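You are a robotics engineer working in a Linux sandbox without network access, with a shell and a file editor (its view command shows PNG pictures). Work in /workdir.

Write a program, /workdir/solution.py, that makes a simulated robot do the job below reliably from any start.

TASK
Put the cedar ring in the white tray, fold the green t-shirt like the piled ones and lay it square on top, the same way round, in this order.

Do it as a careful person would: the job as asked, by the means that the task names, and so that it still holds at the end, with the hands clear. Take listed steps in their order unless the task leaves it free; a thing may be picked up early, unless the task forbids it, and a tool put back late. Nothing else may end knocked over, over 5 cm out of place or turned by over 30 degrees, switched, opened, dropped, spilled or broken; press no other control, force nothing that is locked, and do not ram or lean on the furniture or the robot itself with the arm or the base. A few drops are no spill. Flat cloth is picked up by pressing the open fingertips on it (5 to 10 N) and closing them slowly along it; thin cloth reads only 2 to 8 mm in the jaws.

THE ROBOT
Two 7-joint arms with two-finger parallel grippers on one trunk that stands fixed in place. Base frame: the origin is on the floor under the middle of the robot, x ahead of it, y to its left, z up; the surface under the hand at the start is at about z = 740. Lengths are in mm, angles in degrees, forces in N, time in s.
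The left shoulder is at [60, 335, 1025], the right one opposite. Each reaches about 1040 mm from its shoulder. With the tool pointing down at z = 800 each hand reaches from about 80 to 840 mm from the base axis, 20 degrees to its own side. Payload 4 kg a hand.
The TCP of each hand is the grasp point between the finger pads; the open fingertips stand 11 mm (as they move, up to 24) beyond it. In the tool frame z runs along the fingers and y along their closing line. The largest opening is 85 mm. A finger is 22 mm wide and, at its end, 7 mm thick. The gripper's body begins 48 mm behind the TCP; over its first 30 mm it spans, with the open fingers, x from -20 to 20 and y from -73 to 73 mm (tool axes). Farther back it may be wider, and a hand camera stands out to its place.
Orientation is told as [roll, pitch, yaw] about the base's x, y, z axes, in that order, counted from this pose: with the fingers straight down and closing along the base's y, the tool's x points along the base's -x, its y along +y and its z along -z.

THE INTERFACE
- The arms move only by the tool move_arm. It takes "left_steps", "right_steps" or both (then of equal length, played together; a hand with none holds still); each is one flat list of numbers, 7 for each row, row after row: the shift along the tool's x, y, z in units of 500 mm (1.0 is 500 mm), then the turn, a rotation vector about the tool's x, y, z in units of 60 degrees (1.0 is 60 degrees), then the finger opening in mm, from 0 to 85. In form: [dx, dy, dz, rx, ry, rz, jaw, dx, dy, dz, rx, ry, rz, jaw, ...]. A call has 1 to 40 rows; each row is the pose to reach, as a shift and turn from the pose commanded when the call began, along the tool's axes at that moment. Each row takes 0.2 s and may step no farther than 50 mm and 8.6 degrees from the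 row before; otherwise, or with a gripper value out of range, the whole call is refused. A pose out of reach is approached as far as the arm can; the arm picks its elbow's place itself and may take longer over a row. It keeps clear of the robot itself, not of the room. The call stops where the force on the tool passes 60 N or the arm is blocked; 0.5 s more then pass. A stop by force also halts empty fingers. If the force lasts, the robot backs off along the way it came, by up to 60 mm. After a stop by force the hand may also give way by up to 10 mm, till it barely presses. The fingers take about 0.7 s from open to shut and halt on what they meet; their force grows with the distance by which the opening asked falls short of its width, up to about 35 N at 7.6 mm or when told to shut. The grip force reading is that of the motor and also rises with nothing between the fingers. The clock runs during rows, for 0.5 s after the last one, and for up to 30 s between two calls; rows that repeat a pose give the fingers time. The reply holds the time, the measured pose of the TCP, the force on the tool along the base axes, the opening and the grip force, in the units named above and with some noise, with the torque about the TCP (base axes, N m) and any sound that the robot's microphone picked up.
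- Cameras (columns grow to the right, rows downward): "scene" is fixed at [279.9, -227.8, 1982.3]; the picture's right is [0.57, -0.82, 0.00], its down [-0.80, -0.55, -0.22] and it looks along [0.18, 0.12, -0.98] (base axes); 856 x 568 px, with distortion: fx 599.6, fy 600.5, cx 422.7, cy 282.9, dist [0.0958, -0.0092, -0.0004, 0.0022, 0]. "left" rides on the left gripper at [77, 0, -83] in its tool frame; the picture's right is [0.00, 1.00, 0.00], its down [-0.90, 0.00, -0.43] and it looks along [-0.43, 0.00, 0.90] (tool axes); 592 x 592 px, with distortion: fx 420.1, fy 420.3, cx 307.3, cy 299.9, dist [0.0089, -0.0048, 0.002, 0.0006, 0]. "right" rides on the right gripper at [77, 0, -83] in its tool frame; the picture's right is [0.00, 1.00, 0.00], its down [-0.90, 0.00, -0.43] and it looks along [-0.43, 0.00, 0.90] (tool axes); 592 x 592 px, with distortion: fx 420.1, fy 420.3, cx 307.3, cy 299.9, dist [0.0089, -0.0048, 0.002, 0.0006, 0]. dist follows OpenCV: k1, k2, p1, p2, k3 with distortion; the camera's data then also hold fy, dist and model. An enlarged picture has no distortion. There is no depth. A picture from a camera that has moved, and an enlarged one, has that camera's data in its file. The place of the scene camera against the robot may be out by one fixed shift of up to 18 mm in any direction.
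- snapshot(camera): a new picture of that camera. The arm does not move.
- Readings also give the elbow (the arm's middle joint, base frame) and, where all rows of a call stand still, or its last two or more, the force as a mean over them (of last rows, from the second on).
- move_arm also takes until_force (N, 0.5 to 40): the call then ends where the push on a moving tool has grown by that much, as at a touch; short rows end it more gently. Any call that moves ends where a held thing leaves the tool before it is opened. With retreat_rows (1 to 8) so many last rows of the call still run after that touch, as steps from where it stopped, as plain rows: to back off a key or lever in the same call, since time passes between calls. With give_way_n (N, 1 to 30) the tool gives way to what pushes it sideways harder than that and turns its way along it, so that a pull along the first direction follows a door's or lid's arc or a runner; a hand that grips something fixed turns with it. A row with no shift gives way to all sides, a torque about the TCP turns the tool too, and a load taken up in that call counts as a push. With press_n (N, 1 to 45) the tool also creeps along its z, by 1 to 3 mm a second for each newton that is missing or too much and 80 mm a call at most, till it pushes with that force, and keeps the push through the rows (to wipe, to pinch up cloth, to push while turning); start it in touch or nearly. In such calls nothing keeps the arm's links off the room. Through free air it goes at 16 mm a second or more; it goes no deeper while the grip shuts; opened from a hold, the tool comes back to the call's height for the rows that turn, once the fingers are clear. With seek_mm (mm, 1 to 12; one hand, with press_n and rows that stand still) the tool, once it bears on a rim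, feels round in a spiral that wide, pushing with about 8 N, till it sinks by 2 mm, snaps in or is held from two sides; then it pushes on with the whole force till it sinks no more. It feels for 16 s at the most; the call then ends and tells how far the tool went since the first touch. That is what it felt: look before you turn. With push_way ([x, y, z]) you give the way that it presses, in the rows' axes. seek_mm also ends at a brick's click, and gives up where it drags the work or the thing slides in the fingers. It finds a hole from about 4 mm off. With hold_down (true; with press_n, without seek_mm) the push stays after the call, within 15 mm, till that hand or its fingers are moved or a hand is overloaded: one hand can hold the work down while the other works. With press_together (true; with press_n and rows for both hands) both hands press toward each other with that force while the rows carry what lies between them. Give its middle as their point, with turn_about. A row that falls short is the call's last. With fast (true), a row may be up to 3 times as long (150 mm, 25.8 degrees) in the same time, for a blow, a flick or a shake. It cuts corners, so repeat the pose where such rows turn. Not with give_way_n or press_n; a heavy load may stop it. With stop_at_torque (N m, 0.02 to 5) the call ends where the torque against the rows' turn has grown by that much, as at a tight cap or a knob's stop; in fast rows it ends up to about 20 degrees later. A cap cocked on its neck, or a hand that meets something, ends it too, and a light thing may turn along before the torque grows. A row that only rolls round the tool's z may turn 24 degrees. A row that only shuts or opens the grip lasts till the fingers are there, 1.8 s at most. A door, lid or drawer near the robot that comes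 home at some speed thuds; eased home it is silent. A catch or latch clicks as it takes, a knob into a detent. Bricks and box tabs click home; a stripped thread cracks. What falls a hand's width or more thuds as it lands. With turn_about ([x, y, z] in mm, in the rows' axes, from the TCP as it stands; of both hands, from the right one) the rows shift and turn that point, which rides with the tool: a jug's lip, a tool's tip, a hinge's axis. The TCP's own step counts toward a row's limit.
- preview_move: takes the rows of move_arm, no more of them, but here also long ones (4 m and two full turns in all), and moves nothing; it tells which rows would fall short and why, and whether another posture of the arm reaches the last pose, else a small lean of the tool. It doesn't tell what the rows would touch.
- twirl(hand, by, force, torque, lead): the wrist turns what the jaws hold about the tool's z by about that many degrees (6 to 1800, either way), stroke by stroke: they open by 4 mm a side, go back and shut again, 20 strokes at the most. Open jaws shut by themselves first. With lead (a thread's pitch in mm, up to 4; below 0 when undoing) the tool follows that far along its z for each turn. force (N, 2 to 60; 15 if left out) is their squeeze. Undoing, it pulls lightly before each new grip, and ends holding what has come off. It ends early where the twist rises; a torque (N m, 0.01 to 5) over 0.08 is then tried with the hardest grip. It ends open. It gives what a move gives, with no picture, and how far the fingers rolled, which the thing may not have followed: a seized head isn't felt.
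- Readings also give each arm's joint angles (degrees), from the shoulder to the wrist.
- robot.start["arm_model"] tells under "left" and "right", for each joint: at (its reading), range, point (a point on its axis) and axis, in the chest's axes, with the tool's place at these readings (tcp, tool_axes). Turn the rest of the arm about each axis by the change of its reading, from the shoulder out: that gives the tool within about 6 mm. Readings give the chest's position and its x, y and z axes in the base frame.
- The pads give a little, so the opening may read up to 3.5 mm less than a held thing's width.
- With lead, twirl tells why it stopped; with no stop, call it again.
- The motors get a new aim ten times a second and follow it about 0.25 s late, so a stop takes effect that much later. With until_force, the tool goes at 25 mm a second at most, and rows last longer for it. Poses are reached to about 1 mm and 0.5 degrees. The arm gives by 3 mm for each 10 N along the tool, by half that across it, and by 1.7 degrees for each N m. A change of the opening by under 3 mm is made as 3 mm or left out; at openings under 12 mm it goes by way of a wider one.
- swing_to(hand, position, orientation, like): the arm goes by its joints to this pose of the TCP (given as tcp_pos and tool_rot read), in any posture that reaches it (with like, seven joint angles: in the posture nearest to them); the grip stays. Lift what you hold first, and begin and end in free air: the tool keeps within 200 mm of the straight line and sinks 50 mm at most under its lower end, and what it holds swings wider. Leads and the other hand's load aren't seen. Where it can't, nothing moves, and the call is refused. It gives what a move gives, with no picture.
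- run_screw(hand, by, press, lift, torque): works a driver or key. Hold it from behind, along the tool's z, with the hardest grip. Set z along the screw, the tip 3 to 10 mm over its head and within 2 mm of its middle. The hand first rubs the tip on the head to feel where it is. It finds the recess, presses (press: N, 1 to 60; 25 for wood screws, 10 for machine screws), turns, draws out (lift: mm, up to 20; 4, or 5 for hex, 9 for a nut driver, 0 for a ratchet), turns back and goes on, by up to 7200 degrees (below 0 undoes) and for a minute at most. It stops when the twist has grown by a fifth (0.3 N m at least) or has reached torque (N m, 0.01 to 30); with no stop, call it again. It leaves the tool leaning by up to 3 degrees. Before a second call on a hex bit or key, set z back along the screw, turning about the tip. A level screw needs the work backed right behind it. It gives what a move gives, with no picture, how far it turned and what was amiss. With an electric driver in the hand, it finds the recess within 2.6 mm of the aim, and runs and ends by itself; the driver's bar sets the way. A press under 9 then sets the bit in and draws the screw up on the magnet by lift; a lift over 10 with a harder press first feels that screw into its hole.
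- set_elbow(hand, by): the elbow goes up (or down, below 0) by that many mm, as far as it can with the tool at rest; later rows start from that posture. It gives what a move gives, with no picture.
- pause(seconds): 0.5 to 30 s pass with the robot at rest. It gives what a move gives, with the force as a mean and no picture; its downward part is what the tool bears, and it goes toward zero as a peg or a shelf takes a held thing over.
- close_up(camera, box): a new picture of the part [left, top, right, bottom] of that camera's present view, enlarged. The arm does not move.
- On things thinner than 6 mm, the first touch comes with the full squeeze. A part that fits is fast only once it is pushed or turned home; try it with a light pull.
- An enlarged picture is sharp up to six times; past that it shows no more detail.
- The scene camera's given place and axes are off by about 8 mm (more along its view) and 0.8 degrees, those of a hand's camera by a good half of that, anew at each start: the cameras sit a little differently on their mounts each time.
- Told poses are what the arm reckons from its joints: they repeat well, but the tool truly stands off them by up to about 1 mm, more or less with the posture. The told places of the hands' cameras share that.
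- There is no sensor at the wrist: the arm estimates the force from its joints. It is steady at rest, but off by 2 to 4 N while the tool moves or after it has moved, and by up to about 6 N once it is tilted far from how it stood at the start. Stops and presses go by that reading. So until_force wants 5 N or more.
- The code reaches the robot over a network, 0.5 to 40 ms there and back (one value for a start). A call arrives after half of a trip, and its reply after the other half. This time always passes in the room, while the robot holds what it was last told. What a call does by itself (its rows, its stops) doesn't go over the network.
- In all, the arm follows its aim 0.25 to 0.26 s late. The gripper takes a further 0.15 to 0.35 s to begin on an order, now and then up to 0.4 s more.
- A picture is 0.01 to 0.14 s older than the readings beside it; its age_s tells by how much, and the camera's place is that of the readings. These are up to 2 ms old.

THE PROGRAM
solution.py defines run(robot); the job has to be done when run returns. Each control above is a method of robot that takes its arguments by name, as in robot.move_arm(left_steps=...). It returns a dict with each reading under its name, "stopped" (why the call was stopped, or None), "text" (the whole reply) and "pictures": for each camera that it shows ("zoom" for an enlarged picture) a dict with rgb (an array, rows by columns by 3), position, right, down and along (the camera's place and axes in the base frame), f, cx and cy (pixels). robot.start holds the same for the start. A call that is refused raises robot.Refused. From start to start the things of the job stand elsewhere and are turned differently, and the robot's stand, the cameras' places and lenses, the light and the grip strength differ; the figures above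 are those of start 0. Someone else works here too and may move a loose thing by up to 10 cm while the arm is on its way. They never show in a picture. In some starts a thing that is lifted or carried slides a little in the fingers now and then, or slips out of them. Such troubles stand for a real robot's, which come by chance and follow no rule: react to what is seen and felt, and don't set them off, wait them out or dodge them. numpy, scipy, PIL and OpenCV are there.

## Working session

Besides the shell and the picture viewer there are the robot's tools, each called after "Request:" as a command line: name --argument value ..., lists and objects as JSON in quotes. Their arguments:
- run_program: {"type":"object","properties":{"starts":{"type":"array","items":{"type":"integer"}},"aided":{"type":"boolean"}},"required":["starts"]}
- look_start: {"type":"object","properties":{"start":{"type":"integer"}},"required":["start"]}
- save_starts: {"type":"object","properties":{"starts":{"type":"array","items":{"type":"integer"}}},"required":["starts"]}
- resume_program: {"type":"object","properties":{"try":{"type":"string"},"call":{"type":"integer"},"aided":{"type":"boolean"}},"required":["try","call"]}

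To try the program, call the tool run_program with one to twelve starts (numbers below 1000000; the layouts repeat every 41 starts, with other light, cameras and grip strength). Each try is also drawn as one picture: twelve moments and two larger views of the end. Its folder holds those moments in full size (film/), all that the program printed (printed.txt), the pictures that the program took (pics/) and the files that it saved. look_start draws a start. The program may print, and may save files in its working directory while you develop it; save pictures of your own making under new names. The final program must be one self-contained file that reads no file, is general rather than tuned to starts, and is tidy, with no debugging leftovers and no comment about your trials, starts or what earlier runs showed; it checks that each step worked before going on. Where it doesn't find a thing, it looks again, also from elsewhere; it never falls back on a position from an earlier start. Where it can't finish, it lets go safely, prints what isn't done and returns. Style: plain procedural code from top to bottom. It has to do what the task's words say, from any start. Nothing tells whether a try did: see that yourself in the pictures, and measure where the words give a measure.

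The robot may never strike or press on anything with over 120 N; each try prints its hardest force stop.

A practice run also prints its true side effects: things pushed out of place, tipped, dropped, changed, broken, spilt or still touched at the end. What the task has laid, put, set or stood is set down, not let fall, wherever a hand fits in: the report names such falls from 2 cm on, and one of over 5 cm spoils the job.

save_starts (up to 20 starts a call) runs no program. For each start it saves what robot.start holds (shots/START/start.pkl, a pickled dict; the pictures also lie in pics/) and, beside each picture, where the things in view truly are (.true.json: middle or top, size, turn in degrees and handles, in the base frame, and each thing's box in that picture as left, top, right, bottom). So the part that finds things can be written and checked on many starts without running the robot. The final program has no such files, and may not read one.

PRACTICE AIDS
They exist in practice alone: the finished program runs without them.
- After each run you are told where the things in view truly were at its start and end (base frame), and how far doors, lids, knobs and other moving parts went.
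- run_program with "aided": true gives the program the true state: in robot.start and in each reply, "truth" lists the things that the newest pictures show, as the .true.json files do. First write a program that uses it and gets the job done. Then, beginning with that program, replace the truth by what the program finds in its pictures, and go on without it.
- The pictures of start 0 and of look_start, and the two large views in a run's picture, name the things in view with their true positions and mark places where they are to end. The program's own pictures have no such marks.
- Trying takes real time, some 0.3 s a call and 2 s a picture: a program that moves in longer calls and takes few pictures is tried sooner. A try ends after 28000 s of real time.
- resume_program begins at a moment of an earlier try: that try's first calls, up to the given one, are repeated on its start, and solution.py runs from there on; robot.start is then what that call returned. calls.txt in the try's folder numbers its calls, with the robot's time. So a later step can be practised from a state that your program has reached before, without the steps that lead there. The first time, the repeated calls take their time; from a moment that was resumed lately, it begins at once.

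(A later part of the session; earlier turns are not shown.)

View /workdir/dev/t.png

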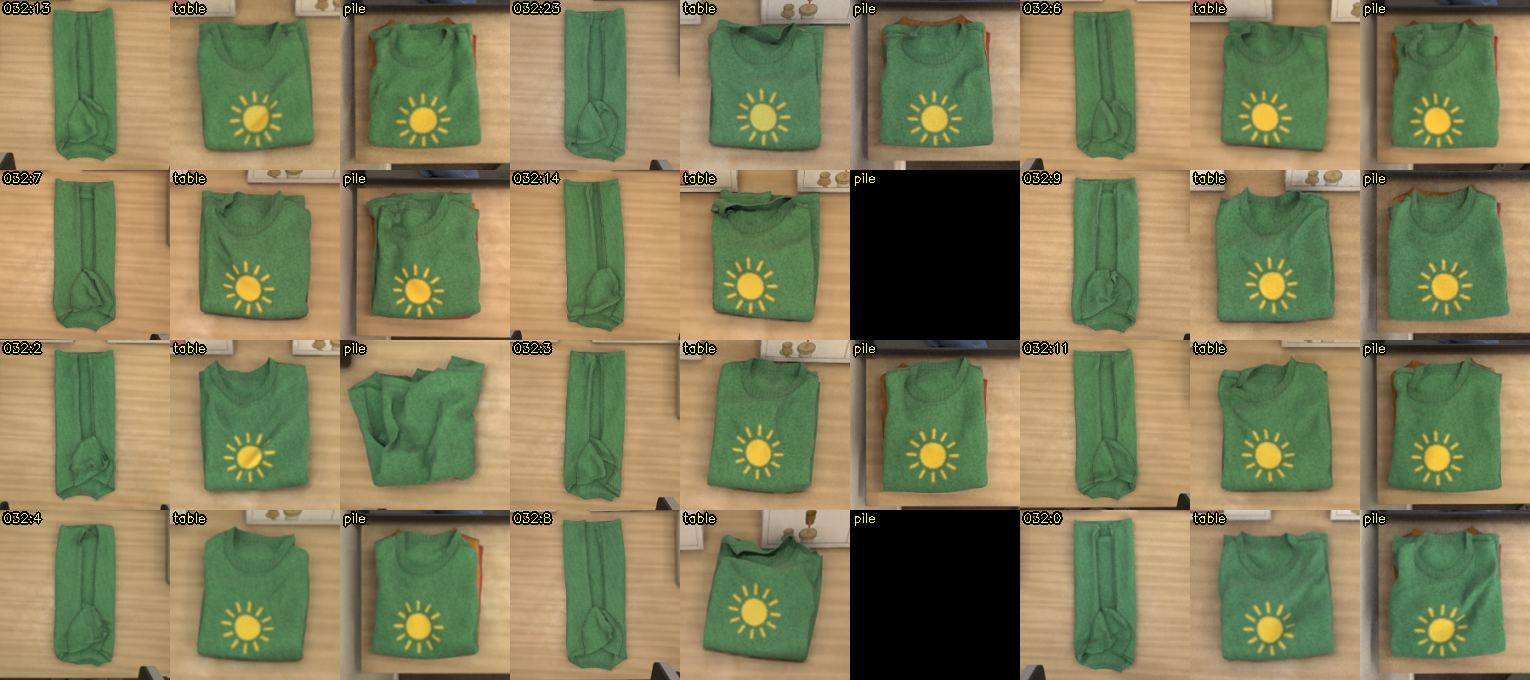

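```bash
cd /workdir && cat dev/src/4_shirt.py
```

```text
# ---------------------------------------------------------------- spreading the shirt

def centre_line():
    """Where the shirt is laid: on the table's middle, or as near to it as suits both arms."""
    return float(np.clip(0, S["middle"] - 50, S["middle"] + 45))


def tip_grip(hand, outline, tip):
    """A pinch just inside a tip of the outline, closing along the tip."""
    inward = unit(outline[np.linalg.norm(outline - tip, axis=1) < 70].mean(0) - tip)
    return grip_pose(hand, np.r_[tip + 12 * inward, TABLE], heading(inward))


def lay_out(hand, yaw):
    """Lifts what one hand holds till it hangs free and lays it out across the table, over itself."""
    x, y = S["front"] + 210, S["middle"] + 15
    height = max(S[hand][2], TABLE + (440 if abs(S[hand][1] - y) > 280 else 200))
    go({hand: dict(p=np.r_[S[hand][:2], height])}, {hand: dict(p=[x, y + SIDE[hand] * 110, TABLE + 490])}, {hand: dict(yaw=yaw)},
       still([hand], 3), {hand: dict(p=[x, y + SIDE[hand] * 60, TABLE + 286])}, {hand: dict(p=[x, y - SIDE[hand] * 220, TABLE + 16], lean=[0, 0])})
    brief("drawn", [hand])
    let_go([hand], 40)


def draw_out(outline, tip):
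    """Lays the shirt out by one of its tips."""
    pose = tip_grip("left", outline, tip)
    natural = bearing("left", tip) + 180
    turn = wrap(90 - heading(tip - centroid(outline)))
    if not pose[4:6].any():
        pose[3] = natural + wrap(pose[3] + turn / 2 - natural, 180) - turn / 2
    pose[3] = np.clip(pose[3], natural - 150, natural + 150)
    pinch({"left": pose}, 40)
    lay_out("left", np.clip(pose[3] + turn, natural - 140, natural + 140))


def start_afresh(outline, mark):
    """Takes the shirt by its top layer, wherever it lies, so that its folds fall out."""
    point = bulk(outline).mean(0) if mark is None else mark
    hand = nearest_hand(point)
    pose = grip_pose(hand, np.r_[point, TABLE], 90)
    go({h: at(pose, 250, 40) if h == hand else at(rest_pose(h)) for h in HANDS})
    pose[2] = feel(hand, pose, 40, 140, 10)
    pinch({hand: pose}, 40, press=5)
    lay_out(hand, 180.0)


def put_down():
    """After a mishap: what a hand still carries is laid out on the table, and the hands let go."""
    carrying = [h for h in HANDS if holds(h) and length((S[h] - S["pinched"][h])[:3]) > 50]
    if carrying:
        other = [h for h in HANDS if h != carrying[0]]
        back_off(other)
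        try:
            go({h: at(rest_pose(h)) for h in other})
            lay_out(carrying[0], S[carrying[0]][3])
        except Trouble as trouble:
            print("Setback:", trouble)
    back_off()


def pair(middle, gap, angle, yaws, **change):
    """A leg for both hands, gap apart round the middle, on a line turned by the angle from the y axis."""
    return {h: dict(p=middle + np.r_[SIDE[h] * gap / 2 * way(90 + angle), 0], yaw=yaws[h] + angle, **change) for h in HANDS}


def hang_up(place, yaws, widest):
    """Lifts what both hands hold to that place, draws it taut between them and gives their distance."""
    across = (S["left"] - S["right"])[:2]
    start, gap, angle = (S["left"] + S["right"])[:3] / 2 + [0, 0, 100], length(across), wrap(heading(across) - 90)
    gap = min(gap, widest - 20)
    go(each(HANDS, by=[0, 0, 100]), *[pair(start + (place - start) * f, gap, angle * (1 - f), yaws) for f in (0.25, 0.5, 0.75)],
       pair(place, gap, 0, yaws, lean=[10, 0]), still(HANDS))
    go(pair(place, widest, 0, yaws), step=10, until_force=5)
    brief("taut")
    check_hold(HANDS)
    return length((S["left"] - S["right"])[:2])


def tips_of(outline, last):
    """The two tips that lie farthest apart; or, if the shirt was last laid by two tips, one of those and a new one."""
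    points = outline[(abs(outline[:, 1] - S["middle"]) < 245) | (outline[:, 0] < S["front"] + 220)]
    if last is None:
        spans = cdist(points, points)
        return points[list(np.unravel_index(spans.argmax(), spans.shape))] if spans.max() > 320 else None
    own = (points - last[0]) @ frame(heading(last[1] - last[0])).T
    apex = points[abs(own[:, 1]).argmax()]
    ends = [points[np.argmax(side * own[:, 0] - 0.5 * abs(own[:, 1]))] for side in (1, -1)]
    return np.array([apex, max(ends, key=lambda end: length(end - apex))]) if abs(own[:, 1]).max() > 100 else None


def lay_by_tips(outline, tips):
    """Hangs the shirt between two tips and lays it away from the robot; gives the places where they were let go."""
    pinch({h: tip_grip(h, outline, tip) for h, tip in zip(HANDS, sorted(tips, key=lambda p: -p[1]))}, 40)
    x, y, yaws = S["front"], S["middle"], dict.fromkeys(HANDS, 180.0)
    gap = hang_up(np.array([x + 130, y, TABLE + 410]), yaws, 470) - 12
    go(pair([x + 65, y, TABLE + 346], gap, 0, yaws, lean=[0, 0]), pair([x + 345, y, TABLE + 46], gap, 0, yaws), pair([x + 405, y, TABLE + 11], gap, 0, yaws), step=40)
    places = [S[h][:2].copy() for h in HANDS]
    let_go(HANDS, 40)
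    return places


def lay_by_hem(outline, left, right, turned):
    """Lays the shirt by its hem corners, away from the robot or, if turned, across the table."""
    across = unit(left - right)
    inward = way(heading(across) + 90) * np.sign(way(heading(across) + 90) @ (centroid(outline) - left))
    angle, poses, yaws = wrap(heading(across) - 90), {}, {}
    end = -90.0 if turned else 0.0
    for h, corner in zip(HANDS, (left, right)):
        pose = grip_pose(h, np.r_[corner, TABLE], heading(inward))
        sideways = (way(pose[3]) @ inward) ** 2
        pose[:2] += (5 + 10 * sideways) * inward - (15 - 10 * sideways) * SIDE[h] * across
        yaws[h] = min(pose[3] - angle + np.array([-180, 0, 180]), key=lambda yaw: max(abs(yaw + a - bearing(h, corner) - 180) for a in (angle, end)))
        poses[h] = np.r_[pose[:3], yaws[h] + angle, pose[4:]]
    pinch(poses, 30)
    x, y = S["front"], centre_line()
    above = np.array([x + (240 if turned else 100), y, TABLE + 470])
    gap = min(hang_up(above, yaws, HEM_WIDTH - 6) - 10, HEM_WIDTH - 24)
    if turned:
        side = 1 if S["middle"] >= -15 else -1
        aside = np.array([x + 235, S["middle"] + side * 220, TABLE + 466])
        go(*[pair(above + (aside - above) * f, gap, end * f, yaws) for f in (0.25, 0.5, 0.75, 1)], pair(aside - [0, 0, 100], gap, end, yaws),
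           pair([x + 235, -side * 30, TABLE + 11], gap, end, yaws, lean=[0, 0]), step=35)
    else:
        go(pair([x + 5, y, TABLE + 461], gap, 0, yaws, lean=[0, 0]), still(HANDS, 4), pair([x + 25, y, TABLE + 416], gap, 0, yaws),
           pair([x + 380, y, TABLE + 56], gap, 0, yaws, lean=[10, 0]), {**pair([x + 427, y, TABLE + 9], gap, 0, yaws, lean=[15, 0]), "step": 25}, step=35)
    brief("laid")
    right_corner = S["right"][:2].copy()
    let_go(HANDS)
    return right_corner if turned else None


def spread(outline, mark, before):
    """One step toward a shirt that lies flat, face down, with its hem away from the robot; gives what the next step should know."""
    hem, tips = hem_of(outline), tips_of(outline, before.get("tips"))
    misfit, _, angle = fit(SHIRT, outline, range(0, 360, 30))
    log("shirt: misfit", misfit, angle, "mark", mark, "hem", hem, "tips", tips)
    by_hem, by_tips = before.get("by_hem", 0) * (misfit >= 11), before.get("by_tips", 0)
    if hem and by_hem < 2:
        left, right = sorted(hem, key=lambda p: -p[1])
        turned = False
        if before.get("corner") is not None:
            left, right = sorted(hem, key=lambda p: length(p - before["corner"]))
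        elif misfit < 11 and (mark is not None or np.ptp(outline @ way(angle)) > 370):
            left, right = sorted(hem, key=lambda p: p @ way(angle + (90 if mark is None else -90)))
            turned = abs(wrap(heading(left - right) - 90)) > 100
            if turned:
                left, right = right, left
        return dict(corner=lay_by_hem(outline, left, right, turned), by_hem=by_hem + (not turned))
    if hem:
        draw_out(outline, outline[cdist(outline, hem).min(1).argmax()])
    elif tips is not None and by_tips < 3:
        return dict(tips=lay_by_tips(outline, tips), by_tips=by_tips + 1)
    else:
        draw_out(outline, loose_end(outline))
    return {}


# ---------------------------------------------------------------- folding

def turn_over(targets, rest, arch):
    """Carries the pinched cloth over an arch to the targets."""
    legs = [{} for _ in range(10)]
    for h, target in targets.items():
        start, travel = S[h], target - S[h][:2]
        for leg, f in zip(legs, np.linspace(0.1, 1, 10)):
            done, height = (1 - np.cos(np.pi * f)) / 2, arch * length(travel) * np.sin(np.pi * f) + rest * f
            leg[h] = dict(p=np.r_[start[:2] + done * travel, TABLE + height], lean=start[4:6] * (1 - f))
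    go(*legs, step=28)
    brief("over", targets)
    check_hold(HANDS)


def fold_side(outline, origin, angle, side):
    """Folds the side to the left (1) or right (-1) of the line from hem to collar, by its hem corner and its cuff."""
    R = frame(angle)
    own = (outline - origin) @ R.T
    upper = own[own[:, 0] > 230]
    cuff = upper[np.argmax(upper @ [0.2, side])] - [2, side * 12]
    along = edge_at(own, 0, side * 120, -1) + 20
    corner = np.array([along, edge_at(own, 1, along, side) - side * 8])
    points = dict(zip(HANDS[::-side], (corner, cuff)))
    log("side", side, corner, cuff)
    pinch(level_pair({h: p @ R + origin for h, p in points.items()}, angle), 30, press=9)
    crease = half_width() + 3 + side * NECK_ASIDE
    turn_over({h: [u, side * min(2 * crease - side * v, side * v)] @ R + origin for h, (u, v) in points.items()}, 14, 0.375)
    let_go(HANDS, 26, [0, 0, 5], np.r_[-22 * side * R[1], 4])


def fold_collar(outline):
    """Folds the near end of the strip over by its shoulders, flaps and all, so that the pile's length remains."""
    middle, size, angle = rectangle(outline)
    R = frame(angle)
    own = (outline - middle) @ R.T
    short_of_hem = np.clip(size[0] + V["short"] - 2 * S["packet"][0], 15, V["short"])
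    poses, targets = {}, {}
    for h in HANDS:
        across = sum(edge_at(own, 1, 60 - size[0] / 2, side) for side in (1, -1)) / 2 + SIDE[h] * (half_width() - 22)
        point = [edge_at(own, 0, across, -1, 3) + 15, across] @ R + middle
        poses[h] = grip_pose(h, np.r_[point, TABLE], angle, 70)
        targets[h] = [edge_at(own, 0, 0, 1, 60) - short_of_hem, across] @ R + middle
    log("strip", middle, size, angle)
    pinch(poses, 44, press=12)
    turn_over(targets, 18, V["arch"])

    def stroke(forward, inward, up):
        return {h: dict(p=np.r_[targets[h] + [forward, -SIDE[h] * inward] @ R, TABLE + up], jaw=0) for h in HANDS}

    go({**each(HANDS, jaw=26), "rows": 2}, {**each(HANDS, by=[0, 0, 45]), "step": 15})
    peek()
    for inward, up, far in V["strokes"]:
        go({**stroke(-45, inward, 60), "rows": 4, "step": 25}, stroke(-45, inward, up), stroke(far, inward, up - 6), stroke(far, inward, 60), step=12)
    go(each(HANDS, by=[0, 0, 100]))


# ---------------------------------------------------------------- stacking

def stack(outline):
    """Takes the packet by its sides near the collar, lets it hang and lays it out on the pile."""
    S["pile"] = find("pile", pile_in, S["pile"]["middle"][1] - S["middle"])
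    pile, top = S["pile"], S["pile top"]
    middle, size, angle = rectangle(outline)
    R = frame(angle)
    own = (outline - middle) @ R.T
    along = min(edge_at(own, 0, side * (size[1] / 2 - 22), 1, 4) for side in (1, -1)) - 58
    hang, poses = size[0] / 2 + along, {}
    for h in HANDS:
        point = [along, edge_at(own, 1, along, SIDE[h]) * 0.97 - SIDE[h] * 25] @ R + middle
        poses[h] = grip_pose(h, np.r_[point, TABLE], angle + 90)
        poses[h][4:6] -= SIDE[h] * 10 * R[1]
    log("packet", middle, size, angle, "along", along)
    pinch(poses, 62, press=12, least=4.0)
    start, gap = (S["left"] + S["right"])[:2] / 2, length((S["left"] - S["right"])[:2])

    def leg(xy, z, turn, leans, slack):
        both = pair(np.r_[xy, z], gap - slack, turn, dict.fromkeys(HANDS, 180.0))
        return {h: dict(both[h], lean=lean * way(turn + 90) + 20 * way(turn)) for h, lean in zip(HANDS, leans)}

    def over_pile(forward, up):
        return leg(pile["middle"] + [forward + 2, -3] @ frame(pile["angle"]), top + up, pile["angle"], (0, 40), 12)

    go(leg(start - 20 * R[0], TABLE + 70, angle, (-10, 10), 8), leg(start - 120 * R[0], TABLE + hang + 20, angle, (-10, 15), 8),
       leg(start - 140 * R[0], TABLE + hang + 90, angle, (-10, 20), 8), over_pile(-99, hang + 45), still(HANDS, 3), step=30)
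    brief("hung")
    check_hold(HANDS, 3.0)
    go(over_pile(-105, hang - 10), over_pile(along - 45, 60), over_pile(along, 18), step=20)
    brief("placed")
    go({**each(HANDS, jaw=34), "rows": 2}, {**{h: dict(by=-35 * axes(S[h])[:, 2] + [0, 0, 10]) for h in HANDS}, "step": 15}, each(HANDS, by=[0, 0, 100]))


def lies_on_pile():
    """Whether the shirt lies neatly and squarely on the pile, with each of its edges near the pile's."""
    pile, z = S["pile"], S["pile top"] + 15
    picture = look_down("left", pile["middle"])
    outline = shirt_in(picture, z)
    if outline is None:
        return False
    own = (outline - pile["middle"]) @ frame(pile["angle"]).T
    misses = np.r_[own.max(0), -own.min(0)] - np.tile(S["packet"] / 2, 2)
    log("result", *rectangle(own))
    return is_packet(outline, print_in(picture, outline, z + 15)) and max(abs(misses)) < 20 and abs(rectangle(own)[2]) < 8


def fold_and_stack():
    """Looks at the shirt and does what it needs next, till it lies on the pile."""
    before, folded = {}, False
    for _ in range(MOST_STEPS):
        outline, mark = see_shirt()
        misfit, origin, angle = fit_folded(outline)
        wide = [side for side in (1, -1) if max(side * (outline - origin) @ way(angle + 90)) > half_width() + 14]
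        astray = abs(centroid(outline)[1] - S["middle"]) > 230
        packed = not astray and S["setbacks"] < 4 and is_packet(outline, mark, 4)
        log("seen: misfit", misfit, origin, angle, "mark", mark, "wide", wide, "size", rectangle(outline)[1], "setbacks", S["setbacks"])
        try:
            if packed:
                stack(outline)
            elif S["setbacks"] < 4 and misfit < (13 if folded else 11) and mark is None and abs(angle - 180) < 15:
                if wide:
                    fold_side(outline, origin, angle, wide[0])
                else:
                    fold_collar(outline)
                before, folded = {}, True
            elif astray or folded or S["setbacks"] > 4:
                start_afresh(outline, mark)
                before, folded = {}, False
            else:
                before = spread(outline, mark, before)
            S["setbacks"] = 0
        except Trouble as trouble:
            log("trouble", trouble)
            print("Setback:", trouble)
            S["setbacks"] += 1
            put_down()
        if packed and lies_on_pile() and accept():
            return
    raise Trouble("the shirt does not come out neat")


def run(robot):
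    S.clear()
    S.update({h: np.array([0, 0, 0, 180.0, 0, 0, 85.0]) for h in HANDS}, robot=robot, setbacks=0)
    note(robot.start, HANDS)
    variant(robot)
    to_do = ["putting the ring in the tray", "folding the shirt and laying it on the pile"]
    try:
        survey()
        put_ring_in_tray()
        to_do.pop(0)
        measure_pile()
        fold_and_stack()
        log("done")
    except (Trouble, robot.Refused) as trouble:
        log("trouble", trouble)
        print(f"Not done: {', '.join(to_do)} ({trouble})")
        back_off()
```

```bash
cd /workdir && cat dev/final.py dev/var.py dev/build.sh; wc dev/src/*.py
```

```text
"""final.py: src without the debugging lines -> ../solution.py"""
import re,ast
s=''.join(open(f'/workdir/dev/src/{n}.py').read() for n in ('1_arm','2_see','3_ring','4_shirt'))
s=s.replace('\n# ------','\n\n# ------').replace(' and accept()','').replace('touched = go(','go(')
s=''.join(l for l in s.splitlines(True) if not re.match(r'\s*(log|brief|log_truth|variant|peek)\(',l))
s=re.sub(r'\n+(# -{20,} [^\n]*)\n+',r'\n\n\n\1\n\n',s).rstrip()+'\n'
ast.parse(s); open('/workdir/solution.py','w').write(s); print(len(s.splitlines()),'lines')


DEFAULT = dict(reject=0, short=43)
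A, B = {"arch": 0.13, "strokes": [(-2, 33, 24), (26, 36, 24)]}, {"arch": 0.19, "strokes": [(0, 33, 34)]}


def accept():
    return True


def variant(robot):
    global MOST_STEPS
    MOST_STEPS = 10
    V.update(DEFAULT)
    V.update(A if which(robot.start) in (13, 23, 6, 7, 14, 9) else B)
    log("variant", V)
cd /workdir/dev; cat src/1_arm.py dbg.py src/2_see.py src/3_ring.py src/4_shirt.py which.py var.py > ../solution.py
  326  1729 12594 dev/src/1_arm.py
  257  1777 13261 dev/src/2_see.py
  125   667  5538 dev/src/3_ring.py
  314  2173 15581 dev/src/4_shirt.py
 1022  6346 46974 total
```

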